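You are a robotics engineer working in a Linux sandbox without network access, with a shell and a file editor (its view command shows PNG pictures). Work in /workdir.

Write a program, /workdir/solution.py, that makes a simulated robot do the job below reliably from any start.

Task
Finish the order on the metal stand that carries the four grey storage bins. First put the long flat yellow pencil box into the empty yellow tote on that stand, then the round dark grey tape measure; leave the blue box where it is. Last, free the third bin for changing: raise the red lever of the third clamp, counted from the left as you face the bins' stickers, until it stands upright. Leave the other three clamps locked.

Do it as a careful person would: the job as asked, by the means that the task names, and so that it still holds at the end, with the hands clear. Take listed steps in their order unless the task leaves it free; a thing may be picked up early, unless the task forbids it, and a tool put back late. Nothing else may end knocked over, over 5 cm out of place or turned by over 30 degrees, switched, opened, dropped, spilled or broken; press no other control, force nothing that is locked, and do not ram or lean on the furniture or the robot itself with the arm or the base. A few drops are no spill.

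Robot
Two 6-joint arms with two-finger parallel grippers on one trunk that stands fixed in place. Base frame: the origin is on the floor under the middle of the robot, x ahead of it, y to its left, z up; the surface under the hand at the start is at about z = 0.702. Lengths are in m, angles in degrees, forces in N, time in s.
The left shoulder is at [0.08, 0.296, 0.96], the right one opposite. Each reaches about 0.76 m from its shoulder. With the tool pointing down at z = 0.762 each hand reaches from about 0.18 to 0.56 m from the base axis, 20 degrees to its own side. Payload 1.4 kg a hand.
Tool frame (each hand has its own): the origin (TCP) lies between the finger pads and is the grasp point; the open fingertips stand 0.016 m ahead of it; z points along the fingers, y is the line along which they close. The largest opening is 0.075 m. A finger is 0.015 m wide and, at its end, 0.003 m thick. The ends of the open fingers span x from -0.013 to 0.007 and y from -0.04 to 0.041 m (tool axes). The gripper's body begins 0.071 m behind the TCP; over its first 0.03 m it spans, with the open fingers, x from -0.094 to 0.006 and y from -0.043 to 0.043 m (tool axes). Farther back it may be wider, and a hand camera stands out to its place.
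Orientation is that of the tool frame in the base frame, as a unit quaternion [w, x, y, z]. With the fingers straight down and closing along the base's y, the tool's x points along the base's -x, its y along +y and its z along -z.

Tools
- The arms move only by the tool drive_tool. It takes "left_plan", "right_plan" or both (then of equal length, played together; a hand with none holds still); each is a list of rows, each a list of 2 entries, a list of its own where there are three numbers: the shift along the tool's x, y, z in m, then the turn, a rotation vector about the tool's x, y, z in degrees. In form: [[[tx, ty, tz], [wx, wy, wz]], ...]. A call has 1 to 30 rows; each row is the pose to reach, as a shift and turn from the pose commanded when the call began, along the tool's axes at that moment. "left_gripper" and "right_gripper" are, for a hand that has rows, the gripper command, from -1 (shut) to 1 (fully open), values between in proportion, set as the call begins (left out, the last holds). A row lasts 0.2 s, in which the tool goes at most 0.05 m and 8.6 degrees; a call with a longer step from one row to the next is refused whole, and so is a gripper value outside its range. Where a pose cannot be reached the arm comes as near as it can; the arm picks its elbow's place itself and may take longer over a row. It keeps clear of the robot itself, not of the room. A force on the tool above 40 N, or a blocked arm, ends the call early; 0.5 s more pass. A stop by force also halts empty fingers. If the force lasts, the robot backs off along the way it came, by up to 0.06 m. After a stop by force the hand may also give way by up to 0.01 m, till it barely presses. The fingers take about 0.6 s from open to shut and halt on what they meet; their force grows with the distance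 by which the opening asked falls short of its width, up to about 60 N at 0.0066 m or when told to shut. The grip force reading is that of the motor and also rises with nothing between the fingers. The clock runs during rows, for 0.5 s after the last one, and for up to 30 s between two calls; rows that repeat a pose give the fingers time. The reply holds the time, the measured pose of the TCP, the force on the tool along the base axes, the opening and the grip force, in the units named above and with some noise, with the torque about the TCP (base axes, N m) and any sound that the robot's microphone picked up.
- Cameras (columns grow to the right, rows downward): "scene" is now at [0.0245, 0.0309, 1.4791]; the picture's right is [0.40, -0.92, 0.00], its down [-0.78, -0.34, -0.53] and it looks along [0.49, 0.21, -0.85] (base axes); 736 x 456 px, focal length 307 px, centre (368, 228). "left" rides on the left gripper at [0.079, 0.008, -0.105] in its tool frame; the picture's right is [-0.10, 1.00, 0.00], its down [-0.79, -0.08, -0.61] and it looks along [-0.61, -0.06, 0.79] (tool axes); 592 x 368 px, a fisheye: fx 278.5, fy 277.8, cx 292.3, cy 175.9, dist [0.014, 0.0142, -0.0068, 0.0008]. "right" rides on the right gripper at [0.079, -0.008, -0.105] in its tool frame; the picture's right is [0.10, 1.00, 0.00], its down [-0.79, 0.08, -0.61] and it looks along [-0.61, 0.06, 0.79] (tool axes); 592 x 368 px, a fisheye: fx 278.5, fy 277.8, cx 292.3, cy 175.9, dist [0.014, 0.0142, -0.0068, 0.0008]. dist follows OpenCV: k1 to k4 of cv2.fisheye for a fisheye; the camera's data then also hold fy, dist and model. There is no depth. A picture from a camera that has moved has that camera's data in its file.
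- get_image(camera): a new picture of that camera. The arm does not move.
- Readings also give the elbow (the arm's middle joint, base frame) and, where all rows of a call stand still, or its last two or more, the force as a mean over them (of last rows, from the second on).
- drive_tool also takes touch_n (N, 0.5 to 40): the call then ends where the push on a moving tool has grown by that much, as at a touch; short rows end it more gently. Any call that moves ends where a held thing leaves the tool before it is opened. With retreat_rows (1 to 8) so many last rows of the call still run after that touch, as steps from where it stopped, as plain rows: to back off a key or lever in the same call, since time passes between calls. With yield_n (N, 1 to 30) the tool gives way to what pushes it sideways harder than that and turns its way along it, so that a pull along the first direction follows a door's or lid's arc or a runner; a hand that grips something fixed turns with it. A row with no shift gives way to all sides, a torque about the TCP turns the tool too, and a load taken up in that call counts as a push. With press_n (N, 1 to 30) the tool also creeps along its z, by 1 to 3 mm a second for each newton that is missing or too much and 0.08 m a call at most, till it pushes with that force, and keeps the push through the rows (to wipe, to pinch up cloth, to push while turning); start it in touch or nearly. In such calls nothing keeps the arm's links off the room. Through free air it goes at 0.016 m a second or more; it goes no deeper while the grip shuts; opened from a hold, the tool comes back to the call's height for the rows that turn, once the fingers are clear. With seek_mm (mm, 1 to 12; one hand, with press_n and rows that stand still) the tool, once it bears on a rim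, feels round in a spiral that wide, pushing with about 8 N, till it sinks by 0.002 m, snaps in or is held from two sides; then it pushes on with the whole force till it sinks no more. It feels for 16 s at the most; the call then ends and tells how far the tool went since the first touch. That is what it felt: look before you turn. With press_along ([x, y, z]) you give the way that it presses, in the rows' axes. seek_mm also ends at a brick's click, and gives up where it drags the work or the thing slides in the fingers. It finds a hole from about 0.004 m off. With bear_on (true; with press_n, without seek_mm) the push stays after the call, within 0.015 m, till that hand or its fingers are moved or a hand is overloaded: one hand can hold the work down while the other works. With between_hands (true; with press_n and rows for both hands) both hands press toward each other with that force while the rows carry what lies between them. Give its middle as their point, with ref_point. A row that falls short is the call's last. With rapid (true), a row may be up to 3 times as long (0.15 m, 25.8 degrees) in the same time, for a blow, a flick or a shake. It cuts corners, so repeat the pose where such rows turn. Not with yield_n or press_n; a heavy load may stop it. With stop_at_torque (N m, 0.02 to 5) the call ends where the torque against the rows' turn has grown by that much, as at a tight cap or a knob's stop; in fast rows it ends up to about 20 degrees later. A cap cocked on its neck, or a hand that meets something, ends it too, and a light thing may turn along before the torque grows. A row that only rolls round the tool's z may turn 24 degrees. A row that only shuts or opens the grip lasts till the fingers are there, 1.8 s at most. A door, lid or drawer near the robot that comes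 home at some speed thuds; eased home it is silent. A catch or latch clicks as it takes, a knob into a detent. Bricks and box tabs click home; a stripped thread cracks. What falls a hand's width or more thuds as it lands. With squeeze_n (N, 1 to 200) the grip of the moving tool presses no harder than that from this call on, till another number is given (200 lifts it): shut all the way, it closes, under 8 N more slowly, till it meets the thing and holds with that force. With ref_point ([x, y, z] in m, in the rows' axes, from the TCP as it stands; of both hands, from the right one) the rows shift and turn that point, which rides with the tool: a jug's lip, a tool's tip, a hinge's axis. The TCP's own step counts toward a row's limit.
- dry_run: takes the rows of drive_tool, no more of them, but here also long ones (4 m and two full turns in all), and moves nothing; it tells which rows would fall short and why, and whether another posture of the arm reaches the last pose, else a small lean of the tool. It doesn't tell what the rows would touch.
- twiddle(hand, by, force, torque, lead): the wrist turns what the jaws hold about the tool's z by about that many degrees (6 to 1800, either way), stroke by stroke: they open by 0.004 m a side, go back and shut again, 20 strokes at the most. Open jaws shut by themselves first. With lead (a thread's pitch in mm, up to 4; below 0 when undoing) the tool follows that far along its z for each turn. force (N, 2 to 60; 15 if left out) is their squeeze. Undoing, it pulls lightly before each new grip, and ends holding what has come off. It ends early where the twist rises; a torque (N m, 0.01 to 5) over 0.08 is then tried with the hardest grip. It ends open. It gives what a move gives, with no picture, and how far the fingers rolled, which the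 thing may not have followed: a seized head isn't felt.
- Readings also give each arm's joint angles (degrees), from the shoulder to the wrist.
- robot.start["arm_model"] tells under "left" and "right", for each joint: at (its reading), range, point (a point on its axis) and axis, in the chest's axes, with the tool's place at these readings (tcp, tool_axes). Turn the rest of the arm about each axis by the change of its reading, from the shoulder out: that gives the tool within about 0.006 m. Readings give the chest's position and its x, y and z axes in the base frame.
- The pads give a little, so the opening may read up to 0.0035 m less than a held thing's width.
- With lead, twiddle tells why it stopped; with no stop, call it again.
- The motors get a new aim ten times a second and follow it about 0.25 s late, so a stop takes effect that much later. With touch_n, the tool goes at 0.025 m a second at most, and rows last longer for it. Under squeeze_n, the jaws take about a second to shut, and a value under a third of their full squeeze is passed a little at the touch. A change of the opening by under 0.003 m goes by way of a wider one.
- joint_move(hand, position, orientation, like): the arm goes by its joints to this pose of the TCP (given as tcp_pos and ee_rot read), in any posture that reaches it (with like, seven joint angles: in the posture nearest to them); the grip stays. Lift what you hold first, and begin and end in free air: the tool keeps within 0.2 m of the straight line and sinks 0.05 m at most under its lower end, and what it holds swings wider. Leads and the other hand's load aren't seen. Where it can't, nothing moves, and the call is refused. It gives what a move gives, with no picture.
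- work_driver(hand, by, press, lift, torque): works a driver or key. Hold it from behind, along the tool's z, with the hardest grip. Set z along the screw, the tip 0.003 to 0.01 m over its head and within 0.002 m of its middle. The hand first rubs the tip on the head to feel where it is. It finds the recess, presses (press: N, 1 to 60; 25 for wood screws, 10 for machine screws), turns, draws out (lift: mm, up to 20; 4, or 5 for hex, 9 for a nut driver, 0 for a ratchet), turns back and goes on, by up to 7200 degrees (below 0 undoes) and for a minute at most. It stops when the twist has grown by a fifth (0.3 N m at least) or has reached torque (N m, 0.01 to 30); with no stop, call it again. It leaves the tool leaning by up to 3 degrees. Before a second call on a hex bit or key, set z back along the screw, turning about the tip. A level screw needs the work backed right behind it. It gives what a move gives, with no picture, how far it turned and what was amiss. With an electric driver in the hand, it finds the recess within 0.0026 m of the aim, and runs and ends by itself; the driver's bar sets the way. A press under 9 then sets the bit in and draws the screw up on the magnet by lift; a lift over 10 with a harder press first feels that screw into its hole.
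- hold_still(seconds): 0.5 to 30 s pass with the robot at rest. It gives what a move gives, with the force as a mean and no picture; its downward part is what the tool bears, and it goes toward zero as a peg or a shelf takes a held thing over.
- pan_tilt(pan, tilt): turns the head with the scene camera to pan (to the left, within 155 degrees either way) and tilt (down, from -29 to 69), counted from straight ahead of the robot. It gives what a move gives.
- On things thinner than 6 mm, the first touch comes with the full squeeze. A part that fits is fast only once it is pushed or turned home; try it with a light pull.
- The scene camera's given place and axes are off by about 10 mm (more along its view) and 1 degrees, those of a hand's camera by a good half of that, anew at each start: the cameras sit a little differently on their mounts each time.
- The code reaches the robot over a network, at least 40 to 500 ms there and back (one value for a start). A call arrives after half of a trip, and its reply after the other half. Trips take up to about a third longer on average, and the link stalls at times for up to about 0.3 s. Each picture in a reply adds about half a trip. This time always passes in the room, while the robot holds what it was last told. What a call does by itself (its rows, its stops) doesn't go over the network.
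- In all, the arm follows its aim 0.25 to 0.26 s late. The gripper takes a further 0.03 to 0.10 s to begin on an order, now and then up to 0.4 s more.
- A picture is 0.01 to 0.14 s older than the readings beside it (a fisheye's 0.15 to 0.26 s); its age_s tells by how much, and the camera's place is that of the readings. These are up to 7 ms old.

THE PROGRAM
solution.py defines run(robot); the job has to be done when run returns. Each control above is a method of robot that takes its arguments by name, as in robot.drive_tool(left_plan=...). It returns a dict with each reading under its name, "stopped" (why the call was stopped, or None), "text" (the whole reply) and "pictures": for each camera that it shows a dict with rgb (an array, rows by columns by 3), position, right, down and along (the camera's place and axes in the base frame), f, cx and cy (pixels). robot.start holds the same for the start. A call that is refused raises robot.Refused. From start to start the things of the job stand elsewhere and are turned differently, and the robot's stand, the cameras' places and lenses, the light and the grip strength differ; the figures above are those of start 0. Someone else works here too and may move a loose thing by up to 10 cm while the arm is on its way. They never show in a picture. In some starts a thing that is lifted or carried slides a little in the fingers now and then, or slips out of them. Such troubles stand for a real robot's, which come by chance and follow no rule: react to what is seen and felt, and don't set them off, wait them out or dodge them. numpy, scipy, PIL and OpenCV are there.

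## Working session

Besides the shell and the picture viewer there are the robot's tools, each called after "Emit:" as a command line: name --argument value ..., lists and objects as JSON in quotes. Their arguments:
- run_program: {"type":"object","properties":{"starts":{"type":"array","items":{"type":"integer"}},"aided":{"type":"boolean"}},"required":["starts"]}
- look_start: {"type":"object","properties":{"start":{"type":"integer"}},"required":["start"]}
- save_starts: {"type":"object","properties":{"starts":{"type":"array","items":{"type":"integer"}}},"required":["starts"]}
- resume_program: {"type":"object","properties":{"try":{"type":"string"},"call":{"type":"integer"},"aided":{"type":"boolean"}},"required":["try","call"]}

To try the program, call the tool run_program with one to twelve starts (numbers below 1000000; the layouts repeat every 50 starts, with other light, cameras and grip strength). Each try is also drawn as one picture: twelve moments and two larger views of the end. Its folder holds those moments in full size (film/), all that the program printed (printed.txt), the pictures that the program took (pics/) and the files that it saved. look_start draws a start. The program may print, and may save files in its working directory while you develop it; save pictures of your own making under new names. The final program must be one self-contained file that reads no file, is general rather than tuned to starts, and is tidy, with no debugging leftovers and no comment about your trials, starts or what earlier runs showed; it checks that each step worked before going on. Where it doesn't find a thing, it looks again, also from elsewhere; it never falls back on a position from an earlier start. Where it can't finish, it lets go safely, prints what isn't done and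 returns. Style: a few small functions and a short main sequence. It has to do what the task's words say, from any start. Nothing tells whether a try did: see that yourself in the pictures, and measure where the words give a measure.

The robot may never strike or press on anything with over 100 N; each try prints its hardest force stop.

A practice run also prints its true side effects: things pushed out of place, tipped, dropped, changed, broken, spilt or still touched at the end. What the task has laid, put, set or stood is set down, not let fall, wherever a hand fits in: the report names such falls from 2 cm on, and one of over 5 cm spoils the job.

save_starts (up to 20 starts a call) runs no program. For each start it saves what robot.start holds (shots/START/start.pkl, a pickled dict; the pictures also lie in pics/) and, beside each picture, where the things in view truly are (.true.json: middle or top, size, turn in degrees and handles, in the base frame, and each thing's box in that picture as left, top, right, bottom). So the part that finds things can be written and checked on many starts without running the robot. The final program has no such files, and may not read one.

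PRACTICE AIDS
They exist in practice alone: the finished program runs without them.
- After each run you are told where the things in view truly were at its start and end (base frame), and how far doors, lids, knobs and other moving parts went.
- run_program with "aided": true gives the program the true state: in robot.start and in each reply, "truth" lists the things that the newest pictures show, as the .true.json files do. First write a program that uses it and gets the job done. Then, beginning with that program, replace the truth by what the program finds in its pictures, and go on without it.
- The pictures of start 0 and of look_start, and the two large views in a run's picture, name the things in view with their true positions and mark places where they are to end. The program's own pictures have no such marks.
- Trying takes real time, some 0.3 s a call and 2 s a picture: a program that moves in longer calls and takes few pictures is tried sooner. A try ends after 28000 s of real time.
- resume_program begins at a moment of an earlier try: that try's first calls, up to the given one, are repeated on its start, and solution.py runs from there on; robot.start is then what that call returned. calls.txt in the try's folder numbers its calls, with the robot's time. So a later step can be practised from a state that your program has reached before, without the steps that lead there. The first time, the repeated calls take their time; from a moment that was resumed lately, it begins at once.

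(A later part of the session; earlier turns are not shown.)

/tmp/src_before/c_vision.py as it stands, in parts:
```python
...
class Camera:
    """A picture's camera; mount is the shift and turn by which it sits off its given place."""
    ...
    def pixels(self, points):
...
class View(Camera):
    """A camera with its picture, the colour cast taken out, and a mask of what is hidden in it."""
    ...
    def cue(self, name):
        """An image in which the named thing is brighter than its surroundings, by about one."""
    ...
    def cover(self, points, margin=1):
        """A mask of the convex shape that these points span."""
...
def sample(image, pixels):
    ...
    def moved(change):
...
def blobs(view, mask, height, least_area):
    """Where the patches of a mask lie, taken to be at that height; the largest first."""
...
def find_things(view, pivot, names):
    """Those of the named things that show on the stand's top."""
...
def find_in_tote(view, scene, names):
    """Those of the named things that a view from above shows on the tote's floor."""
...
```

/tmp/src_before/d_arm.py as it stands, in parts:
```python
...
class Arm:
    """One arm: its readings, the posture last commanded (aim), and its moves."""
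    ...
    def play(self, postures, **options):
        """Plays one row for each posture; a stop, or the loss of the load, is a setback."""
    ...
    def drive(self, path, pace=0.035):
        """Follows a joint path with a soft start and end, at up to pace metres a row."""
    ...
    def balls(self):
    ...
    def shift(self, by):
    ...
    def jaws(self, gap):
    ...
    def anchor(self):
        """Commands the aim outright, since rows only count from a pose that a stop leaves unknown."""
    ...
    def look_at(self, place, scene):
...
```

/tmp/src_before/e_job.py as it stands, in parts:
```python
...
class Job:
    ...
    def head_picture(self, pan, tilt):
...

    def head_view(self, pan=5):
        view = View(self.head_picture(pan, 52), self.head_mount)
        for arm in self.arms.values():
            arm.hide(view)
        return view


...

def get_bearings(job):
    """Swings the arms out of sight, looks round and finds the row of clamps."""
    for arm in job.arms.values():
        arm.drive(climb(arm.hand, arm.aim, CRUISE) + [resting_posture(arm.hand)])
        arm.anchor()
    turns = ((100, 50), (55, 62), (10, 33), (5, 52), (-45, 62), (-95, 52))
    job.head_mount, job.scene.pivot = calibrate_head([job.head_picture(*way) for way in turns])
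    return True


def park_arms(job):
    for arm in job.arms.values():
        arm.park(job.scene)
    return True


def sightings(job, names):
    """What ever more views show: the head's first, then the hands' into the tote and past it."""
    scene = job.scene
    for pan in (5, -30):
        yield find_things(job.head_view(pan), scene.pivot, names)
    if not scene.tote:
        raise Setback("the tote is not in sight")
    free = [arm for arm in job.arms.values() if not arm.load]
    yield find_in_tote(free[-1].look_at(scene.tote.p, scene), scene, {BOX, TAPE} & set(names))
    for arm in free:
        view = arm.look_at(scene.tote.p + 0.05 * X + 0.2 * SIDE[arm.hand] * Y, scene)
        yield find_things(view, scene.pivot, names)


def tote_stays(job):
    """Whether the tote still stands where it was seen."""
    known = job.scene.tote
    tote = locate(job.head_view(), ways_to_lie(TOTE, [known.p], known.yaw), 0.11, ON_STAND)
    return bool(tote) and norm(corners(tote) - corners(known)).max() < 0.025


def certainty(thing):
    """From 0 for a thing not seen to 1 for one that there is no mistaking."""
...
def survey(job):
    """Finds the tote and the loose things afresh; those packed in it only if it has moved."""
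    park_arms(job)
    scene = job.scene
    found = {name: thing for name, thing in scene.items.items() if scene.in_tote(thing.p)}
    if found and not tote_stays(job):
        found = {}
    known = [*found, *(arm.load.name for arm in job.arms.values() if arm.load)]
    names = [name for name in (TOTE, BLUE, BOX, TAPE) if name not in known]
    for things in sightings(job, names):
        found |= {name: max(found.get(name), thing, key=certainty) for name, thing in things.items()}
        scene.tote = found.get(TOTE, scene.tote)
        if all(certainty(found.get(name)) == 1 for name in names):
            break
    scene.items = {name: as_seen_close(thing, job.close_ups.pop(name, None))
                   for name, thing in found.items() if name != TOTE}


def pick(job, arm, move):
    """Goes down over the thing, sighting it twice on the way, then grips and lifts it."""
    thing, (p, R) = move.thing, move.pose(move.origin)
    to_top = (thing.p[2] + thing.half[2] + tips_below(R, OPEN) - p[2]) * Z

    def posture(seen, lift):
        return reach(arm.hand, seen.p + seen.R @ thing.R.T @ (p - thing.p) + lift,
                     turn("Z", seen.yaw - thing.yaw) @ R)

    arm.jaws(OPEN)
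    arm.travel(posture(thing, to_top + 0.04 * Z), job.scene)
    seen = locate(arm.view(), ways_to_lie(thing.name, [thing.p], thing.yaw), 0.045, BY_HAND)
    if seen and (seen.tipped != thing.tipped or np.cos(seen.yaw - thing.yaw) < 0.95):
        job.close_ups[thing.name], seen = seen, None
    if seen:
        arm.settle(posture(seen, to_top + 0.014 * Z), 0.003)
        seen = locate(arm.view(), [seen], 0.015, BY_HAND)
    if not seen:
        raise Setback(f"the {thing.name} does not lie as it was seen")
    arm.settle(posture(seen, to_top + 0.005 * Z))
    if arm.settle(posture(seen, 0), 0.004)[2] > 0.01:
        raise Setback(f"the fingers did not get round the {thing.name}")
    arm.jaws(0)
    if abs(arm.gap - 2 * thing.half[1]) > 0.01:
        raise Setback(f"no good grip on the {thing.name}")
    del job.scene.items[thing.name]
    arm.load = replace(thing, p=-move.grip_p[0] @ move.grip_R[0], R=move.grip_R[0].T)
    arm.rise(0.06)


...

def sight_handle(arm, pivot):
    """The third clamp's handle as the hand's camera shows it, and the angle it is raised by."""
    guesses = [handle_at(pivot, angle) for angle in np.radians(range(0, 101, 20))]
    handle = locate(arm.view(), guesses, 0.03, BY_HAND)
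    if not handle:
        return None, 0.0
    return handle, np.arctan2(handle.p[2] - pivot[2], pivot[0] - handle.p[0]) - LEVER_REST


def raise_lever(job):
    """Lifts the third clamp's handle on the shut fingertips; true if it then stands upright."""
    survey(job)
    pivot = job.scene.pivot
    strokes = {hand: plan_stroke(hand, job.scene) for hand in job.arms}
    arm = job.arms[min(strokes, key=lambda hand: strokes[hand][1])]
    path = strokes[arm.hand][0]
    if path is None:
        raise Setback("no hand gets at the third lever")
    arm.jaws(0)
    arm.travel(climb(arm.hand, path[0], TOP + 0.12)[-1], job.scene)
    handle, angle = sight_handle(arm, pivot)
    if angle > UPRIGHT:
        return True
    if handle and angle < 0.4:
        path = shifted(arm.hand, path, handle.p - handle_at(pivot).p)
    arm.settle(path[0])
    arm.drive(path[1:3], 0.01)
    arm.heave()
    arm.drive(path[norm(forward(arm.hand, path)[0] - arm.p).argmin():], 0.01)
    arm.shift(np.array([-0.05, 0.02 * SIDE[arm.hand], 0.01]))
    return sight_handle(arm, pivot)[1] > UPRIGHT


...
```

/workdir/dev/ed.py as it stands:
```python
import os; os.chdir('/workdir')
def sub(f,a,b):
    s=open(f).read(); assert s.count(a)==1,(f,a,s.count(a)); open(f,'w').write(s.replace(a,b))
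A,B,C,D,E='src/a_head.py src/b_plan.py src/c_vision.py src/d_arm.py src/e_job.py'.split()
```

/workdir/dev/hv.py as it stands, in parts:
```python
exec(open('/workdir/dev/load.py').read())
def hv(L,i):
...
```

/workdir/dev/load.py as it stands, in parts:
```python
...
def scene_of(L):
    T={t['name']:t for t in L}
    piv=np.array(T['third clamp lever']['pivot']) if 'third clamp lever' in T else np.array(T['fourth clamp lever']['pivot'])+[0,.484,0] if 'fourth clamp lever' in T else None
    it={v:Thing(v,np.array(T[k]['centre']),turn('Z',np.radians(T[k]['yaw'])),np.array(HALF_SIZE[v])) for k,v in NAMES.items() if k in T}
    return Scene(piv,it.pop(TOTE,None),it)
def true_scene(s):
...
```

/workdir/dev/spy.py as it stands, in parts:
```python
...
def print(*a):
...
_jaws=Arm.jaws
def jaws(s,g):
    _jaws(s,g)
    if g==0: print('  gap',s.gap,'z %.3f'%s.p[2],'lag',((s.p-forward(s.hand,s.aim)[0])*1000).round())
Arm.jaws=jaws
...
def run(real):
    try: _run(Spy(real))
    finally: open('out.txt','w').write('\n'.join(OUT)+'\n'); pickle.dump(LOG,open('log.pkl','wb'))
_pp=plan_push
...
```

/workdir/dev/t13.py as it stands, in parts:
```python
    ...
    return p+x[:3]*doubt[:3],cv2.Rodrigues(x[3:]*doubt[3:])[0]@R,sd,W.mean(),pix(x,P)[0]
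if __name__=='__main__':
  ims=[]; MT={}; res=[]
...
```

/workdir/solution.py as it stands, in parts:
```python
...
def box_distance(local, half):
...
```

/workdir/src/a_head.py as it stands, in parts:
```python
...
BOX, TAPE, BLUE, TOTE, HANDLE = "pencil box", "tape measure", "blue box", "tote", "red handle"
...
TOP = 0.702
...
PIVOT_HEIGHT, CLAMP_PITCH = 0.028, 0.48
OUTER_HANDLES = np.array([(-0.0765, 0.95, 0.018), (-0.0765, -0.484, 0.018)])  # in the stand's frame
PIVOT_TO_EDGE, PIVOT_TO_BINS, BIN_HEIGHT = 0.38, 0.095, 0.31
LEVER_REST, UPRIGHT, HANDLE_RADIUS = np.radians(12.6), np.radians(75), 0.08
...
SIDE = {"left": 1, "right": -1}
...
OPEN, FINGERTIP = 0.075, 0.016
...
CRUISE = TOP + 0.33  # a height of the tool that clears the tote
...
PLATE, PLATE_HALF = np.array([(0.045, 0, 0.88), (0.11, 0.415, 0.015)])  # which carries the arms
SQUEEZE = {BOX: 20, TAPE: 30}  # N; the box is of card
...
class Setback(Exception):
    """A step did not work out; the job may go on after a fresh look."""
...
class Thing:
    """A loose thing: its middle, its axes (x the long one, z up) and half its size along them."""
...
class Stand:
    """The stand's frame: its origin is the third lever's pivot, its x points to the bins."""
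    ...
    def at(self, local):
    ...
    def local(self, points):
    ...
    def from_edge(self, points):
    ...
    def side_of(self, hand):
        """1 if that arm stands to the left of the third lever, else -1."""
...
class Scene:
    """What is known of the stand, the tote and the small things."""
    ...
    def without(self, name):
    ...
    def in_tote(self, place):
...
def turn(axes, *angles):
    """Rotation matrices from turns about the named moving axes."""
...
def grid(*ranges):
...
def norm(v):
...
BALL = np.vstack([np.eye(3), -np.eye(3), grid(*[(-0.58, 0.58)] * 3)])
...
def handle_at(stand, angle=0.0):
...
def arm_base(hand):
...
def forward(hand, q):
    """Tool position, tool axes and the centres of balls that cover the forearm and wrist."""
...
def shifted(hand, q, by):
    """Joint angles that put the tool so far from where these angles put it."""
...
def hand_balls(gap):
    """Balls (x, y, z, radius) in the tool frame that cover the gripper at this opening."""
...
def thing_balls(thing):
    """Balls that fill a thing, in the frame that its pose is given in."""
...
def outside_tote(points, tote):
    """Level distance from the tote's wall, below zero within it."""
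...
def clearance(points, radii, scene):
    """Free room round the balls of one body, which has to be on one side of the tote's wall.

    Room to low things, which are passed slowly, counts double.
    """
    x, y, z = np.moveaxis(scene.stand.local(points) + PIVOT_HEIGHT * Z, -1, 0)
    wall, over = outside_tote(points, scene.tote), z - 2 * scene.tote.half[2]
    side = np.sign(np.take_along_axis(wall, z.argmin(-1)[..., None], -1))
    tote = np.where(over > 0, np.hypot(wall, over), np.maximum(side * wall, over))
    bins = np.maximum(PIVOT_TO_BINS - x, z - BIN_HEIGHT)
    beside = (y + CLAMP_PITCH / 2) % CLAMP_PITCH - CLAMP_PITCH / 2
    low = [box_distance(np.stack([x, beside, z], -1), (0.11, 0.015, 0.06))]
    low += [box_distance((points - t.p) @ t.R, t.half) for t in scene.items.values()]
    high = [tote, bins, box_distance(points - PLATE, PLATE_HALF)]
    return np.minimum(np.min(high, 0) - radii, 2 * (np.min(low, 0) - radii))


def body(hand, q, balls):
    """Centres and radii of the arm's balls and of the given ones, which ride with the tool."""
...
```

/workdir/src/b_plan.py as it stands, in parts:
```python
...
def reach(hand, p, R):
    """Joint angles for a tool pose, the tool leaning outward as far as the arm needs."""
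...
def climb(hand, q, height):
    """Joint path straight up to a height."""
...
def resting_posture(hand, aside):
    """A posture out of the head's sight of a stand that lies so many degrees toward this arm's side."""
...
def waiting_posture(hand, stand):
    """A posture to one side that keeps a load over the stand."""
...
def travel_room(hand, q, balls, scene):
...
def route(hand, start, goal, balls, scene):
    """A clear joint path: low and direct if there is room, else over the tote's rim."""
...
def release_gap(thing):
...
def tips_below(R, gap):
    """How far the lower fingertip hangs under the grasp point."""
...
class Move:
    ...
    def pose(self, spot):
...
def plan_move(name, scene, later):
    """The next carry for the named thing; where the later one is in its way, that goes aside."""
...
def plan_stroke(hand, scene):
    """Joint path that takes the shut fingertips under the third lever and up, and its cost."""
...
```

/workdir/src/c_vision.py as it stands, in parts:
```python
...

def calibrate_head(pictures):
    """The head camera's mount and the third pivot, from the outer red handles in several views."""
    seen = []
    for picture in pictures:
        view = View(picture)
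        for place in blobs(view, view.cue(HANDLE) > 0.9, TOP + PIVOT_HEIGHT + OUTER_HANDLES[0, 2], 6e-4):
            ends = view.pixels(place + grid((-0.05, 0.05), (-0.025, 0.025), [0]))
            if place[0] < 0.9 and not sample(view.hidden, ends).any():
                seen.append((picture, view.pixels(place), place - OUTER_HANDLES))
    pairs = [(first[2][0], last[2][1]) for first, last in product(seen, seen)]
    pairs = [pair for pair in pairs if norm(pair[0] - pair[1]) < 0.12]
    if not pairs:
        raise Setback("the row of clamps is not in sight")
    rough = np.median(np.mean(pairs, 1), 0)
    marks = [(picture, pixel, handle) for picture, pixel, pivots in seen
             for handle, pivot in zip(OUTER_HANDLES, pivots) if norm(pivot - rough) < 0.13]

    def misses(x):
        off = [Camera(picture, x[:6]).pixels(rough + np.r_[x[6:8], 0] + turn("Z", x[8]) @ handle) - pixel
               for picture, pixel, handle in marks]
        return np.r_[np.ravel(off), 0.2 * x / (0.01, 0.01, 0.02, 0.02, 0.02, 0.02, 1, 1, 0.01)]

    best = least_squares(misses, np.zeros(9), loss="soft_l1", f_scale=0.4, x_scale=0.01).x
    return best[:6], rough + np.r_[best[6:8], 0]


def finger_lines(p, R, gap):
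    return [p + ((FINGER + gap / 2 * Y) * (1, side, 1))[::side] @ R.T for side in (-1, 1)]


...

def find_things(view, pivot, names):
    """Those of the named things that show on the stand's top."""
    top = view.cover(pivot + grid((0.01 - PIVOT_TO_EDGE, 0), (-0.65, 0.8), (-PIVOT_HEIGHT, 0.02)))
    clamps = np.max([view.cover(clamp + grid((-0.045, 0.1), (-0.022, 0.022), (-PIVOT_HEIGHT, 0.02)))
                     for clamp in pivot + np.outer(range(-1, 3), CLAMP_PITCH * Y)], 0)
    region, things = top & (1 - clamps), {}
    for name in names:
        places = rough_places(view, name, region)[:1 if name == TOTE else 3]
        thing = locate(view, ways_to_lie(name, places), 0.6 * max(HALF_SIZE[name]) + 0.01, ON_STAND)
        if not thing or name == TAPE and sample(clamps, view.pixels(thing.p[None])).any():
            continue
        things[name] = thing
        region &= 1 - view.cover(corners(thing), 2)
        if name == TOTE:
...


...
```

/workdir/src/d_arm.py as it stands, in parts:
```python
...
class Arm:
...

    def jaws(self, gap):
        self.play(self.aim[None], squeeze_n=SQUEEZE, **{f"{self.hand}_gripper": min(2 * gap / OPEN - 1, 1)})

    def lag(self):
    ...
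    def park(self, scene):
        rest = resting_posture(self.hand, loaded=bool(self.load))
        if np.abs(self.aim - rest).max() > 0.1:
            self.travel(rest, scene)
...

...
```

```bash
cd /workdir; cat >> dev/ed.py <<'EOF'

def between(f,a,b,new):
    s=open(f).read(); sub(f,s[s.index(a):s.index(b)],new)
EOF
python - <<'EOF'
exec(open('/workdir/dev/ed.py').read())
between(C,'def calibrate_head','def finger_lines','''def red_handles(pictures):
    """The red handles that show whole in these pictures, each as picture, pixel and rough place."""
    for picture in pictures:
        view = View(picture)
        for place in blobs(view, view.cue(HANDLE) > 0.9, TOP + PIVOT_HEIGHT + OUTER_HANDLES[0, 2], 6e-4):
            rim = view.pixels(place + BALL * (0.045, 0.045, 0))
            if norm(place[:2]) < 1.7 and not sample(view.hidden, rim).any():
                yield picture, view.pixels(place), place


def stand_between(first, last):
    """The x, y and yaw of a stand whose outer handles lie at these places."""
    yaw = np.arctan2(last[0] - first[0], first[1] - last[1])
    return np.r_[((first + last) / 2 - turn("Z", yaw) @ OUTER_HANDLES.mean(0))[:2], yaw]


def calibrate_head(pictures):
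    """The head camera's mount and the stand, or no stand if an outer handle shows too seldom."""
    seen, span = list(red_handles(pictures)), norm(OUTER_HANDLES[0] - OUTER_HANDLES[1])
    guesses = [stand_between(first, last) for (_, _, first), (_, _, last) in product(seen, seen)
               if abs(norm(first - last) - span) < 0.12 and np.cross(last, first)[2] > 0]
    rough = np.median(guesses or [np.zeros(3)], 0)
    marks = [[(picture, pixel, handle) for picture, pixel, place in seen
              if norm(Stand(*rough).at(handle) - place) < 0.13] for handle in OUTER_HANDLES]
    if not guesses or min(map(len, marks)) < 3:
        return np.zeros(6), None

    def misses(x):
        off = [Camera(picture, x[:6]).pixels(Stand(*x[6:]).at(handle)) - pixel
               for picture, pixel, handle in marks[0] + marks[1]]
        return np.r_[np.ravel(off), 0.2 * x[:6] / (0.01, 0.01, 0.02, 0.02, 0.02, 0.02)]

    best = least_squares(misses, np.r_[np.zeros(6), rough], loss="soft_l1", f_scale=0.4, x_scale=0.01).x
    return best[:6], Stand(*best[6:])


''')
sub(C,'''def find_things(view, pivot, names):''','''def find_things(view, stand, names):''')
sub(C,'''    top = view.cover(pivot + grid((0.01 - PIVOT_TO_EDGE, 0), (-0.65, 0.8), (-PIVOT_HEIGHT, 0.02)))
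    clamps = np.max([view.cover(clamp + grid((-0.045, 0.1), (-0.022, 0.022), (-PIVOT_HEIGHT, 0.02)))
                     for clamp in pivot + np.outer(range(-1, 3), CLAMP_PITCH * Y)], 0)
''','''    top = view.cover(stand.at(grid((0.01 - PIVOT_TO_EDGE, 0), (-0.65, 0.8), (-PIVOT_HEIGHT, 0.02))))
    clamp = grid((-0.045, 0.1), (-0.022, 0.022), (-PIVOT_HEIGHT, 0.02))
    clamps = np.max([view.cover(stand.at(clamp + number * CLAMP_PITCH * Y)) for number in range(-1, 3)], 0)
''')
# ---- arm
sub(D,'''    def jaws(self, gap):
        self.play(self.aim[None], squeeze_n=SQUEEZE, **{f"{self.hand}_gripper": min(2 * gap / OPEN - 1, 1)})
''','''    def jaws(self, gap, squeeze=40):
        self.play(self.aim[None], squeeze_n=squeeze, **{f"{self.hand}_gripper": min(2 * gap / OPEN - 1, 1)})
''')
sub(D,'''        rest = resting_posture(self.hand, loaded=bool(self.load))
''','''        aside = np.degrees(scene.stand.yaw) * SIDE[self.hand]
        rest = waiting_posture(self.hand, scene.stand) if self.load else resting_posture(self.hand, aside)
''')
# ---- job
sub(E,'''    def head_view(self, pan=5):
        view = View(self.head_picture(pan, 52), self.head_mount)
''','''    def head_view(self, pan=5):
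        """A view with the robot masked, the head turned by pan degrees from facing the stand."""
        view = View(self.head_picture(pan + np.degrees(self.scene.stand.yaw).item(), 52), self.head_mount)
        view.hidden |= view.cover(PLATE + PLATE_HALF * grid((-1, 1), (-1, 1), (-1, 1)), 3)
''')
between(E,'def get_bearings','def park_arms','''def get_bearings(job):
    """Looks round for the row of clamps, with the arms ever further aside until it shows well."""
    pictures, turns = [], ((100, 50), (55, 62), (10, 33), (5, 52), (-45, 62), (-95, 52))
    for aside, offset in ((0, 0), (45, -22), (65, 22)):
        for arm in job.arms.values():
            arm.drive(climb(arm.hand, arm.aim, CRUISE) + [resting_posture(arm.hand, aside)])
            arm.anchor()
        pictures += [job.head_picture(pan + offset, tilt) for pan, tilt in turns]
        job.head_mount, job.scene.stand = calibrate_head(pictures)
        if job.scene.stand:
            return True
    raise Setback("the row of clamps is not in sight")


''')
between(E,'def sightings','def tote_stays','''def sightings(job, names):
    """What ever more views show: the head's, then the hands' into the tote, past it and by the plate."""
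    scene, stand = job.scene, job.scene.stand
    for pan in (5, -30):
        yield find_things(job.head_view(pan), stand, names)
    if not scene.tote:
        raise Setback("the tote is not in sight")
    free = sorted((arm for arm in job.arms.values() if not arm.load),
                  key=lambda arm: norm(arm_base(arm.hand) - scene.tote.p))
    yield find_in_tote(free[0].look_at(scene.tote.p, scene), scene, {BOX, TAPE} & set(names))
    for arm in free:
        past_tote = scene.tote.p + stand.R @ (0.05, 0.2 * SIDE[arm.hand], 0)
        by_plate = stand.at(stand.local(arm_base(arm.hand)) * Y - 0.5 * PIVOT_TO_EDGE * X)
        for place in (past_tote, by_plate):
            yield find_things(arm.look_at(place, scene), stand, names)


''')
sub(E,'''    """Finds the tote and the loose things afresh; those packed in it only if it has moved."""
''','''    """Finds the tote and the loose things afresh.

    Packed things are looked for only if the tote has moved. The blue box, once seen, is not
    searched for: it counts as still there unless it shows elsewhere.
    """
''')
sub(E,'''    for things in sightings(job, names):
''','''    blue = {name: thing for name, thing in scene.items.items() if name == BLUE}
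    for things in sightings(job, names):
''')
sub(E,'''certainty(found.get(name)) == 1 for name in names''','''certainty((blue | found).get(name)) == 1 for name in names''')
sub(E,'''for name, thing in found.items() if name != TOTE}''','''for name, thing in (blue | found).items() if name != TOTE}''')
sub(E,'''    arm.jaws(0)
    if abs(arm.gap''','''    arm.jaws(0, SQUEEZE[thing.name])
    if abs(arm.gap''')
sub(E,'''def sight_handle(arm, pivot):''','''def sight_handle(arm, stand):''')
sub(E,'''handle_at(pivot, angle) for''','''handle_at(stand, angle) for''')
sub(E,'''    return handle, np.arctan2(handle.p[2] - pivot[2], pivot[0] - handle.p[0]) - LEVER_REST
''','''    x, _, z = stand.local(handle.p)
    return handle, np.arctan2(z, -x) - LEVER_REST
''')
sub(E,'''    pivot = job.scene.pivot
''','''    stand = job.scene.stand
''')
sub(E,'''sight_handle(arm, pivot)
''','''sight_handle(arm, stand)
''')
sub(E,'''handle_at(pivot).p''','''handle_at(stand).p''')
sub(E,'''    arm.shift(np.array([-0.05, 0.02 * SIDE[arm.hand], 0.01]))
    return sight_handle(arm, pivot)[1] > UPRIGHT''','''    arm.shift(stand.R @ (-0.05, 0.02 * stand.side_of(arm.hand), 0.01))
    return sight_handle(arm, stand)[1] > UPRIGHT''')
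# dev tools
L='dev/load.py'
between(L,'    piv=np.array(T','    it={v','''    piv=None
    for n,dy in(('third clamp lever',0),('fourth clamp lever',.484)):
        if n in T and piv is None:
            y=np.arctan2(-T[n]['axis'][0],T[n]['axis'][1]); piv=Stand(*(T[n]['pivot']+turn('Z',y)@Y*dy)[:2],y)
''')
EOF
grep -n "pivot" src/*.py
cat > dev/stress.py <<'EOF'
import os; os.environ['OMP_NUM_THREADS']='1'; os.environ['OPENBLAS_NUM_THREADS']='1'
exec(open('/workdir/dev/load.py').read())
from multiprocessing import Pool
MODE=sys.argv[3] if len(sys.argv)>3 else ''
def restand(sc,new):
    f=lambda t:replace(t,p=new.at(sc.stand.local(t.p)),R=new.R@sc.stand.R.T@t.R)
    return Scene(new,f(sc.tote),{n:f(t) for n,t in sc.items.items()})
def make(k):
    rng=np.random.default_rng(k); sc=true_scene(k%50)
    if sc.stand is None or len(sc.items)<3: return None
    if MODE=='yaw': sc=restand(sc,Stand(.479,-.511,-np.pi/4))
    if MODE=='yaw+': sc=restand(sc,Stand(.7,.3,np.pi/4))
    if k>=50:
        n=[BOX,TAPE,TAPE][rng.integers(3)]
        for _ in range(200):
            t=sc.items[n]; a=rng.uniform(0,6.3); half=t.half
            if n==TAPE and rng.random()<.4: half=half[[0,2,1]]
            t=Thing(n,np.r_[t.p[:2]+rng.uniform(.03,.1)*np.array([np.cos(a),np.sin(a)]),TOP+half[2]],turn('Z',t.yaw+rng.normal()*.7),half)
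            b=thing_balls(t)
            if clearance(b[:,:3],b[:,3],sc.without(n)).min()>.02 and not sc.in_tote(t.p) and sc.stand.from_edge(b[:,:3]).min()>.02: sc.items[n]=t; break
    return sc
def sim(k):
    sc=make(k); log=[]; worst=[1,'']; edge=[1]
    if not sc: return k,'skip',[],worst,edge
    rest={h:resting_posture(h,np.degrees(sc.stand.yaw)*SIDE[h]) for h in SIDE}
    def go(h,a,b,balls,tag):
        path=route(h,a,b,balls,sc); r=travel_room(h,path,balls,sc).min()
        if r<worst[0]: worst[:]=round(r,3),tag
        if 'carry' in tag: edge[0]=min(edge[0],round(sc.stand.from_edge(forward(h,path)[0]).min(),3))
        return b
    try:
        for name,later in((BOX,TAPE),(TAPE,None)):
            while not sc.in_tote(sc.items[name].p):
                if len(log)>7: raise Setback('loop')
                m=plan_move(name,sc,later); h=m.hand; t=m.thing; log.append('%s%s%s%.0f'%(t.name[0],'*'*int(t.tipped),h[0],m.cost))
                if not np.isfinite(m.cost): raise Setback('push')
                if not sc.in_tote(m.goal): log[-1]+='(%.2f,%.2f)'%tuple(sc.stand.local(m.goal[:3])[:2])
                p,R=m.pose(m.origin); top=(t.p[2]+t.half[2]+tips_below(R,OPEN)-p[2])*Z
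                go(h,rest[h],reach(h,p+top+.04*Z,R),hand_balls(OPEN),'app')
                a=Arm.__new__(Arm); a.gap=2*t.half[1]; a.load=replace(sc.items.pop(t.name),p=-m.grip_p[0]@m.grip_R[0],R=m.grip_R[0].T)
                q=reach(h,p+.06*Z,R); p,R=m.pose(m.goal)
                for z in [CRUISE,p[2]+.06][not sc.in_tote(m.goal):]: q=go(h,q,reach(h,np.r_[p[:2],z],R),a.balls(),'carry%.1f'%z+t.name[0])
                sc.items[t.name]=replace(t,p=m.goal[:3]+t.half[2]*Z,R=turn('Z',m.goal[3]))
                go(h,reach(h,p+.07*Z,R),rest[h],hand_balls(release_gap(t)),'back')
        st={h:plan_stroke(h,sc) for h in SIDE}; h=min(st,key=lambda h:st[h][1]); log.append('L%s%.0f'%(h[0],st[h][1]))
        if st[h][0] is None: raise Setback('lever')
        go(h,rest[h],climb(h,st[h][0][0],TOP+.12)[-1],hand_balls(0),'lev')
        go(h,shifted(h,st[h][0][-1],sc.stand.R@(-.05,.02*sc.stand.side_of(h),.01)),rest[h],hand_balls(0),'levback')
        return k,'ok',log,worst,edge
    except Setback as e: return k,str(e),log,worst,edge
if __name__=='__main__':
    R=Pool(2).map(sim,range(int(sys.argv[1]),int(sys.argv[2])),1)
    print(sum(r[1]=='ok' for r in R),'ok of',sum(r[1]!='skip' for r in R))
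    for k,res,log,w,e in R:
        if res!='skip': print(k,res,*log,*w,'edge',*e)
EOF
time python dev/stress.py 0 50
```

```text
src/a_head.py:80:    """The stand's frame: its origin is the third lever's pivot, its x points to the bins."""
50 ok of 50
0 ok tr0(-0.29,-0.15) pr6(-0.29,0.05) pl2 tr4(-0.29,0.03) tl1 Lr9 0.025 carry0.8t edge 0.079
1 ok pr6(-0.19,-0.05) pl2 tl4 Lr8 0.02 back edge 0.076
2 ok tr0(-0.31,-0.20) pr7(-0.29,-0.02) pl3 tr5(-0.31,0.00) tl1 Lr9 0.015 carry0.8t edge 0.07
3 ok pr5(-0.25,-0.07) pl2 tl1 Lr8 0.025 carry0.8t edge 0.034
4 ok pr5 tl5 Lr10 0.024 app edge 0.114
5 ok pr5(-0.23,0.08) pl2 tl4 Lr8 0.025 back edge 0.117
6 ok pr7(-0.25,-0.07) pl2 tl3 Lr8 -0.022 carry0.8p edge 0.034
7 ok pr6(-0.29,-0.10) pl3 tl1 Lr7 0.03 carry0.8p edge 0.09
8 ok pr7(-0.25,-0.10) pl4 tr4(-0.25,0.03) tl1 Lr8 0.004 carry1.0p edge 0.117
9 ok pr8(-0.19,-0.02) pl5 tl2 Lr8 0.026 back edge 0.1
10 ok pr11(-0.31,0.33) pl4 tl1 Lr9 0.017 carry0.8p edge 0.035
11 ok pr6(-0.23,0.03) pl2 tr4(-0.27,-0.05) tl1 Lr8 0.015 carry0.8t edge 0.11
12 ok tr0(-0.21,-0.40) pr7(-0.27,-0.05) pl4 tr5(-0.29,-0.02) tl2 Lr9 0.024 carry0.8p edge 0.09
13 ok pr5(-0.23,0.08) pl2 tl3 Lr8 0.023 back edge 0.074
14 ok pr6(-0.21,-0.05) pl3 tl1 Lr8 0.025 carry0.8t edge 0.046
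15 ok pr5(-0.29,0.05) pl2 tr4(-0.23,0.00) tl1 Lr8 0.025 carry0.8t edge 0.084
16 ok pr13(-0.27,-0.07) pl7 tr5(-0.29,-0.12) tl2 Lr12 0.01 carry0.8p edge 0.09
17 ok pr5(-0.23,0.03) pl2 tr4(-0.31,-0.02) tl1 Lr8 0.025 carry0.8t edge 0.023
18 ok pr8(-0.25,0.00) pl4 tr5(-0.31,0.00) tl1 Lr9 0.019 carry0.8p edge 0.035
19 ok pl5 tr12(-0.27,-0.02) tl3 Lr9 0.009 carry0.8t edge 0.09
20 ok pr5(-0.23,-0.02) pl2 tl1 Lr8 -0.021 carry0.8p edge 0.06
21 ok pr12(-0.31,-0.15) pl8 tr6(-0.29,-0.02) tl3 Lr9 -0.005 carry0.8p edge 0.061
22 ok pr5(-0.29,0.00) pl2 tr5(-0.23,-0.02) tl1 Lr8 0.021 app edge 0.08
23 ok pr6(-0.27,0.08) pl2 tl1 Lr9 0.015 carry0.8t edge 0.052
24 ok pr4 tr8 Lr15 0.011 carry0.8t edge 0.108
25 ok pr6(-0.21,0.05) pl2 tr4(-0.29,0.00) tl1 Lr8 0.008 carry1.0p edge 0.09
26 ok pr11(-0.31,0.10) pl3 tr5(-0.31,0.00) tl2 Lr9 -0.006 carry1.0p edge 0.046
27 ok tr1(-0.31,-0.35) pr7(-0.25,-0.07) pl3 tr5(-0.29,-0.02) tl1 Lr9 0.019 carry0.8p edge 0.067
28 ok pr2 tr5(-0.29,-0.02) tl1 Lr8 -0.011 carry0.8t edge 0.09
29 ok pr5(-0.29,-0.05) pl2 tr4(-0.25,-0.07) tl1 Lr8 0.025 carry0.8t edge 0.052
30 ok pr8(-0.27,0.05) pl4 tl4 Lr10 0.0 carry0.8t edge 0.078
31 ok pl5 tr6(-0.31,-0.10) tl2 Lr12 0.019 carry1.0p edge 0.067
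32 ok pr8 tl4 Lr8 0.0 carry0.8t edge 0.098
33 ok pl3 tl1 Lr8 0.01 carry1.0p edge 0.111
34 ok pl11 tl5 Lr9 0.002 carry0.8t edge 0.05
35 ok tr2(-0.29,-0.35) pr8(-0.25,-0.07) pl4 tr6(-0.27,-0.07) tl3 Lr10 -0.011 carry0.8p edge 0.076
36 ok pr9(-0.31,-0.10) pl3 tr6(-0.29,-0.02) tl2 Lr10 0.006 carry1.0p edge 0.062
37 ok pr7 tl3 Lr8 0.0 carry0.8t edge 0.094
38 ok pr5(-0.23,0.03) pl2 tr7(-0.29,-0.05) tl1 Lr8 -0.021 carry0.8p edge 0.09
39 ok pr8(-0.25,-0.05) pl4 tr4(-0.29,0.08) tl1 Lr9 0.019 carry0.8p edge 0.09
40 ok pr4 tr5(-0.27,-0.05) tl2 Lr8 0.01 carry0.8t edge 0.056
41 ok pr2 tl4 Lr8 0.022 carry0.8p edge 0.107
42 ok pr6(-0.25,0.00) pl3 tr5(-0.29,0.00) tl2 Lr8 0.009 carry0.8t edge 0.048
43 ok pr5(-0.25,0.10) pl2 tr4(-0.31,0.03) tl1 Lr8 0.015 carry0.8t edge 0.066
44 ok pr4 tr1 Lr9 0.015 carry0.8t edge 0.065
45 ok pr6 tl4 Lr8 0.022 back edge 0.077
46 ok pl2 tl1 Lr8 0.025 carry0.8t edge 0.04
47 ok pr8(-0.31,-0.10) pl3 tr4(-0.27,-0.07) tl1 Lr10 0.023 carry0.8p edge 0.066
48 ok pr6 tl3 Lr9 0.025 carry0.8t edge 0.113
49 ok pr2 tr3 Lr9 0.029 back edge 0.104
real	4m11.249s
user	7m36.973s
sys	0m33.800s
```

```bash
cd /workdir; time python dev/stress.py 0 50 yaw; python dev/stress.py 0 16 yaw+
```

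```text
50 ok of 50
0 ok pr2 tr1 Lr9 0.025 carry0.8t edge 0.099
1 ok pr2 tr2 Lr9 -0.016 app edge 0.077
2 ok pr2 tr4 Lr9 -0.016 app edge 0.126
3 ok pr2 tr7 Lr9 -0.024 carry1.0t edge 0.027
4 ok pr2 tr4 Lr9 -0.019 app edge 0.082
5 ok pr8 tr5 Lr9 -0.01 app edge 0.117
6 ok pr2 tr1 Lr9 -0.011 carry1.0p edge 0.034
7 ok pr2 tr3 Lr9 0.025 carry0.8t edge 0.169
8 ok pr2 tr2 Lr9 0.015 carry0.8t edge 0.076
9 ok pr2 tr5 Lr9 0.015 carry0.8t edge 0.1
10 ok pr2 tr1 Lr9 0.025 carry0.8t edge 0.127
11 ok pr3 tr1 Lr9 0.011 carry1.0t edge 0.127
12 ok pr2 tr6 Lr9 -0.006 app edge 0.1
13 ok pr8 tr3 Lr9 0.012 app edge 0.07
14 ok pr2 tr5 Lr9 0.021 carry0.8t edge 0.046
15 ok pr3 tr2 Lr9 -0.004 app edge 0.124
16 ok pr2 tr2 Lr9 0.025 carry0.8t edge 0.129
17 ok pr2 tr2 Lr9 0.023 app edge 0.023
18 ok pr3 tr2 Lr9 -0.035 app edge 0.104
19 ok pr2 tr8 Lr9 -0.025 carry1.0p edge 0.091
20 ok pr9 tr4 Lr9 -0.049 carry1.0p edge 0.06
21 ok pr2 tr1 Lr9 0.011 app edge 0.108
22 ok pr2 tr6 Lr9 0.024 carry0.8t edge 0.137
23 ok pr3 tr5 Lr9 0.025 carry0.8t edge 0.053
24 ok pr2 tr1 Lr10 -0.013 carry1.0p edge 0.108
25 ok pr2 tr1 Lr9 0.002 app edge 0.121
26 ok pr2 tr1 Lr9 0.023 carry0.8t edge 0.087
27 ok pr2 tr2 Lr9 0.023 app edge 0.084
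28 ok pr2 tr6 Lr9 -0.011 carry1.0t edge 0.132
29 ok pr4 tr1 Lr9 -0.035 app edge 0.055
30 ok pr4 tr3 Lr9 -0.019 app edge 0.13
31 ok pr10 tr3 Lr9 -0.021 carry1.0p edge 0.067
32 ok pr2 tr2 Lr9 -0.01 app edge 0.098
33 ok pr2 tr7 Lr9 0.011 app edge 0.088
34 ok pr3 tr1 Lr9 -0.03 carry1.0p edge 0.059
35 ok pr2 tr2 Lr9 -0.008 carry1.0p edge 0.118
36 ok pr2 tr4 Lr9 -0.008 app edge 0.107
37 ok pr2 tr1 Lr9 0.025 carry0.8t edge 0.085
38 ok pr3 tr2 Lr9 -0.019 carry1.0p edge 0.1
39 ok pr5 tr6 Lr9 0.009 carry0.8t edge 0.093
40 ok pr2 tr1 Lr9 0.025 carry0.8t edge 0.081
41 ok pr4 tr8 Lr9 -0.033 app edge 0.109
42 ok pr2 tr5 Lr9 -0.007 app edge 0.049
43 ok pr8 tr1 Lr9 -0.033 app edge 0.066
44 ok pr4 tr1 Lr9 0.015 carry0.8t edge 0.065
45 ok pr9 tr2 Lr9 -0.032 carry1.0p edge 0.083
46 ok pr4 tr2 Lr9 -0.033 app edge 0.04
47 ok pr2 tr1 Lr9 0.008 app edge 0.125
48 ok pr5 tr3 Lr10 0.023 carry0.8t edge 0.1
49 ok pr3 tr1 Lr9 0.0 app edge 0.111
6 ok of 16
0 ok pl8 tl4 Ll10 -0.005 carry0.8p edge 0.099
1 push plinf 1  edge 1
2 push plinf 1  edge 1
3 ok pl8 tl1 Ll37 0.002 levback edge 0.034
4 lever pr21(-0.31,-0.17) pl6 tl3 Llinf -0.005 carry0.8p edge 0.049
5 push plinf 1  edge 1
6 ok pl9 tl4 Ll23 -0.011 carry1.0p edge 0.034
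7 push plinf 1  edge 1
8 ok pl3 tl8 Ll11 0.023 carry0.8p edge 0.118
9 push plinf 1  edge 1
10 push plinf 1  edge 1
11 ok tr1(-0.29,-0.05) pl11 tl1 Ll10 -0.005 carry0.8p edge 0.09
12 push plinf 1  edge 1
13 ok pl9 tl3 Ll7 0.018 levback edge 0.074
14 push plinf 1  edge 1
15 push plinf 1  edge 1
real	2m15.176s
user	4m6.401s
sys	0m16.393s
```

```bash
cd /workdir; cat > /tmp/e.py <<'EOF'
import sys; __name__='x'
exec(open('/workdir/dev/stress.py').read().replace("if __name__=='__main__'","if 0").replace("exec(open('/workdir/dev/load.py').read())","__name__='__main__'; exec(open('/workdir/dev/load.py').read())"))
_r=route
def route(h,a,b,balls,sc):
    path=_r(h,a,b,balls,sc); r=travel_room(h,path,balls,sc)
    if r.min()<0:
        i,j=np.unravel_index(r.argmin(),r.shape); pts,rad=body(h,path,balls); n=(len(balls)-15)//2
        print(h,i,len(path),'ball',j,'of',r.shape[1],'real load from',23,'to',23+n,'room',r.min(),'without slide',r[:,:23+n].min(),'pt',sc.stand.local(pts[i,j]),'wall',outside_tote(pts[i,j],sc.tote))
    return path
for k in (6,20,38,28,35): print(sim(k))
EOF
python /tmp/e.py
```

```text
right 0 58 ball 38 of 47 real load from 23 to 35 room -0.021679293300931664 without slide 0.020603334355361803 pt [-0.112 -0.     0.014] wall 0.10105322417198179
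(6, 'ok', ['pr7(-0.25,-0.07)', 'pl2', 'tl3', 'Lr8'], [np.float64(-0.022), 'carry0.8p'], [np.float64(0.034)])
right 0 34 ball 36 of 47 real load from 23 to 35 room -0.020906749274007992 without slide 0.003100389525861228 pt [-0.095 -0.017  0.005] wall 0.2508822687641532
(20, 'ok', ['pr5(-0.23,-0.02)', 'pl2', 'tl1', 'Lr8'], [np.float64(-0.021), 'carry0.8p'], [np.float64(0.06)])
right 0 86 ball 38 of 47 real load from 23 to 35 room -0.020574537895911356 without slide -0.00022108450628545787 pt [-0.112 -0.009  0.005] wall 0.232797656409699
(38, 'ok', ['pr5(-0.23,0.03)', 'pl2', 'tr7(-0.29,-0.05)', 'tl1', 'Lr8'], [np.float64(-0.021), 'carry0.8p'], [np.float64(0.09)])
right 0 22 ball 33 of 35 real load from 23 to 29 room -0.011439204420241156 without slide 0.03190254851128417 pt [-0.12  -0.011  0.015] wall 0.06961378748378633
(28, 'ok', ['pr2', 'tr5(-0.29,-0.02)', 'tl1', 'Lr8'], [np.float64(-0.011), 'carry0.8t'], [np.float64(0.09)])
right 0 25 ball 44 of 47 real load from 23 to 35 room -0.010668121296663342 without slide 0.01015334014246707 pt [-0.085 -0.022  0.012] wall 0.0953992448466934
(35, 'ok', ['tr2(-0.29,-0.35)', 'pr8(-0.25,-0.07)', 'pl4', 'tr6(-0.27,-0.07)', 'tl3', 'Lr10'], [np.float64(-0.011), 'carry0.8p'], [np.float64(0.076)])
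```

```bash
cd /workdir; sed -i "s/'wall',outside_tote(pts\[i,j\],sc.tote))/'base',pts[i,j])/; s/for k in (6,20,38,28,35)/for k in (18,20,29,41,3,46)/" /tmp/e.py; python /tmp/e.py 0 0 yaw
```

```text
right 44 45 ball 8 of 23 real load from 23 to 23 room -0.03455299875507952 without slide -0.03455299875507952 pt [-0.389 -0.226  0.148] base [ 0.045 -0.396  0.878]
right 0 82 ball 8 of 47 real load from 23 to 35 room -0.030550471473143125 without slide -0.030550471473143125 pt [-0.389 -0.226  0.144] base [ 0.045 -0.396  0.874]
(18, 'ok', ['pr3', 'tr2', 'Lr9'], [np.float64(-0.035), 'app'], [np.float64(0.104)])
right 0 66 ball 45 of 47 real load from 23 to 35 room -0.04864718750158876 without slide 0.004291571427878473 pt [-0.094 -0.003  0.01 ] base [ 0.41  -0.447  0.74 ]
right 79 80 ball 8 of 23 real load from 23 to 23 room -0.006991722371914304 without slide -0.006991722371914304 pt [-0.428 -0.009  0.144] base [ 0.17  -0.215  0.874]
(20, 'ok', ['pr9', 'tr4', 'Lr9'], [np.float64(-0.049), 'carry1.0p'], [np.float64(0.06)])
right 42 43 ball 8 of 23 real load from 23 to 23 room -0.03455299875507952 without slide -0.03455299875507952 pt [-0.332 -0.157  0.148] base [ 0.133 -0.387  0.878]
right 1 89 ball 8 of 47 real load from 23 to 35 room -0.03300818607757635 without slide -0.03300818607757635 pt [-0.318 -0.167  0.146] base [ 0.136 -0.404  0.876]
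(29, 'ok', ['pr4', 'tr1', 'Lr9'], [np.float64(-0.035), 'app'], [np.float64(0.055)])
right 56 57 ball 8 of 23 real load from 23 to 23 room -0.032953658051134004 without slide -0.032953658051134004 pt [-0.339 -0.184  0.146] base [ 0.109 -0.402  0.876]
right 0 63 ball 8 of 47 real load from 23 to 35 room -0.028953658051134222 without slide -0.028953658051134222 pt [-0.339 -0.184  0.142] base [ 0.109 -0.402  0.872]
right 60 61 ball 16 of 23 real load from 23 to 23 room -0.003710540398301116 without slide -0.003710540398301116 pt [-0.326 -0.12   0.158] base [ 0.163 -0.365  0.888]
(41, 'ok', ['pr4', 'tr8', 'Lr9'], [np.float64(-0.033), 'app'], [np.float64(0.109)])
right 56 57 ball 8 of 23 real load from 23 to 23 room -0.01944678380386901 without slide -0.01944678380386901 pt [-0.342 -0.113  0.133] base [ 0.157 -0.349  0.863]
right 0 72 ball 8 of 47 real load from 23 to 35 room -0.015956061651259783 without slide -0.015956061651259783 pt [-0.342 -0.113  0.129] base [ 0.157 -0.349  0.859]
right 78 79 ball 8 of 23 real load from 23 to 23 room -0.02253322768664475 without slide -0.02253322768664475 pt [-0.462 -0.037  0.164] base [ 0.126 -0.21   0.894]
right 2 63 ball 8 of 35 real load from 23 to 29 room -0.02351406462849532 without slide -0.02351406462849532 pt [-0.463  0.003  0.138] base [ 0.153 -0.182  0.868]
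(3, 'ok', ['pr2', 'tr7', 'Lr9'], [np.float64(-0.024), 'carry1.0t'], [np.float64(0.027)])
right 61 62 ball 8 of 23 real load from 23 to 23 room -0.03295365805113445 without slide -0.03295365805113445 pt [-0.38  -0.104  0.146] base [ 0.137 -0.316  0.876]
right 0 67 ball 8 of 47 real load from 23 to 35 room -0.028953658051134444 without slide -0.028953658051134444 pt [-0.38  -0.104  0.142] base [ 0.137 -0.316  0.872]
(46, 'ok', ['pr4', 'tr2', 'Lr9'], [np.float64(-0.033), 'app'], [np.float64(0.04)])
```

```bash
cd /workdir; python - <<'EOF'
exec(open('/workdir/dev/ed.py').read())
sub(A,'''    high = [tote, bins, box_distance(points - PLATE, PLATE_HALF)]
    return np.minimum(np.min(high, 0) - radii, 2 * (np.min(low, 0) - radii))''','''    plate = box_distance(np.maximum(points - PLATE, (-np.inf, -np.inf, 0)), PLATE_HALF)  # and all under it
    return np.minimum(np.min([tote, bins, plate], 0) - radii, 2 * (np.min(low, 0) - radii))''')
S='dev/spy.py'
sub(S,'''def jaws(s,g):
    _jaws(s,g)''','''def jaws(s,g,*a):
    _jaws(s,g,*a)''')
sub(S,'''print('  gap',s.gap,''','''print('  gap',s.gap,'grip',ST['last'][s.hand+'_grip_force'],''')
sub(S,'''pickle.dump(LOG,open('log.pkl','wb'))''','''pickle.dump(LOG,open('log.pkl','wb')); pickle.dump(PL,open('plays.pkl','wb'))''')
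open(S,'a').write('''
PL=[]; _play=Arm.play
def play(s,post,**o):
    a,q=s.aim,s.q
    try: _play(s,post,**o)
    finally: PL.append(dict(hand=s.hand,aim0=a,q0=q,rows=post,q=s.q,load=bool(s.load),F=ST['last'][s.hand+'_ft_force'],stop=ST['last']['stopped'],t=ST['last']['time_s'],by=[(x.name,x.lineno) for x in traceback.extract_stack()][-6:-1]))
Arm.play=play
''')
EOF
python dev/stress.py 0 50 yaw | awk 'NR==1 || $2!="ok" || / -0\.0[1-9]/'; cat src/[a-e]_*.py dev/spy.py > solution.py
```

```text
49 ok of 50
4 ok pr5 tr5 Lr9 -0.022 carry1.0p edge 0.057
6 ok pr2 tr2 Lr9 -0.011 carry1.0p edge 0.034
18 ok pr12 tr2 Lr9 -0.013 carry1.0p edge 0.131
20 ok pr9 tr8 Lr9 -0.049 carry1.0p edge 0.061
23 ok pr3 tr5 Lr9 -0.01 carry1.0t edge 0.053
28 ok pr2 tr6 Lr9 -0.011 carry1.0t edge 0.132
29 ok pr15 tr2 Lr9 -0.028 carry1.0p edge 0.056
31 ok pr17 tr2 Lr9 -0.028 carry1.0p edge 0.084
34 ok pr7 tr2 Lr9 -0.025 carry1.0p edge -0.001
38 ok pr3 tr2 Lr9 -0.019 carry1.0p edge 0.1
41 ok pr11 tr18 Lr9 -0.028 carry1.0p edge 0.109
42 push pr2 tlinf 0.029 carry1.0p edge 0.14
43 ok pr10 tr1 Lr9 -0.028 carry1.0p edge 0.066
45 ok pr27 tr5 Lr9 -0.028 carry1.0p edge -0.028
46 ok pr6 tr2 Lr9 -0.023 carry1.0p edge 0.04
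48 ok pr5 tr3 Lr10 -0.011 carry1.0t edge 0.1
```

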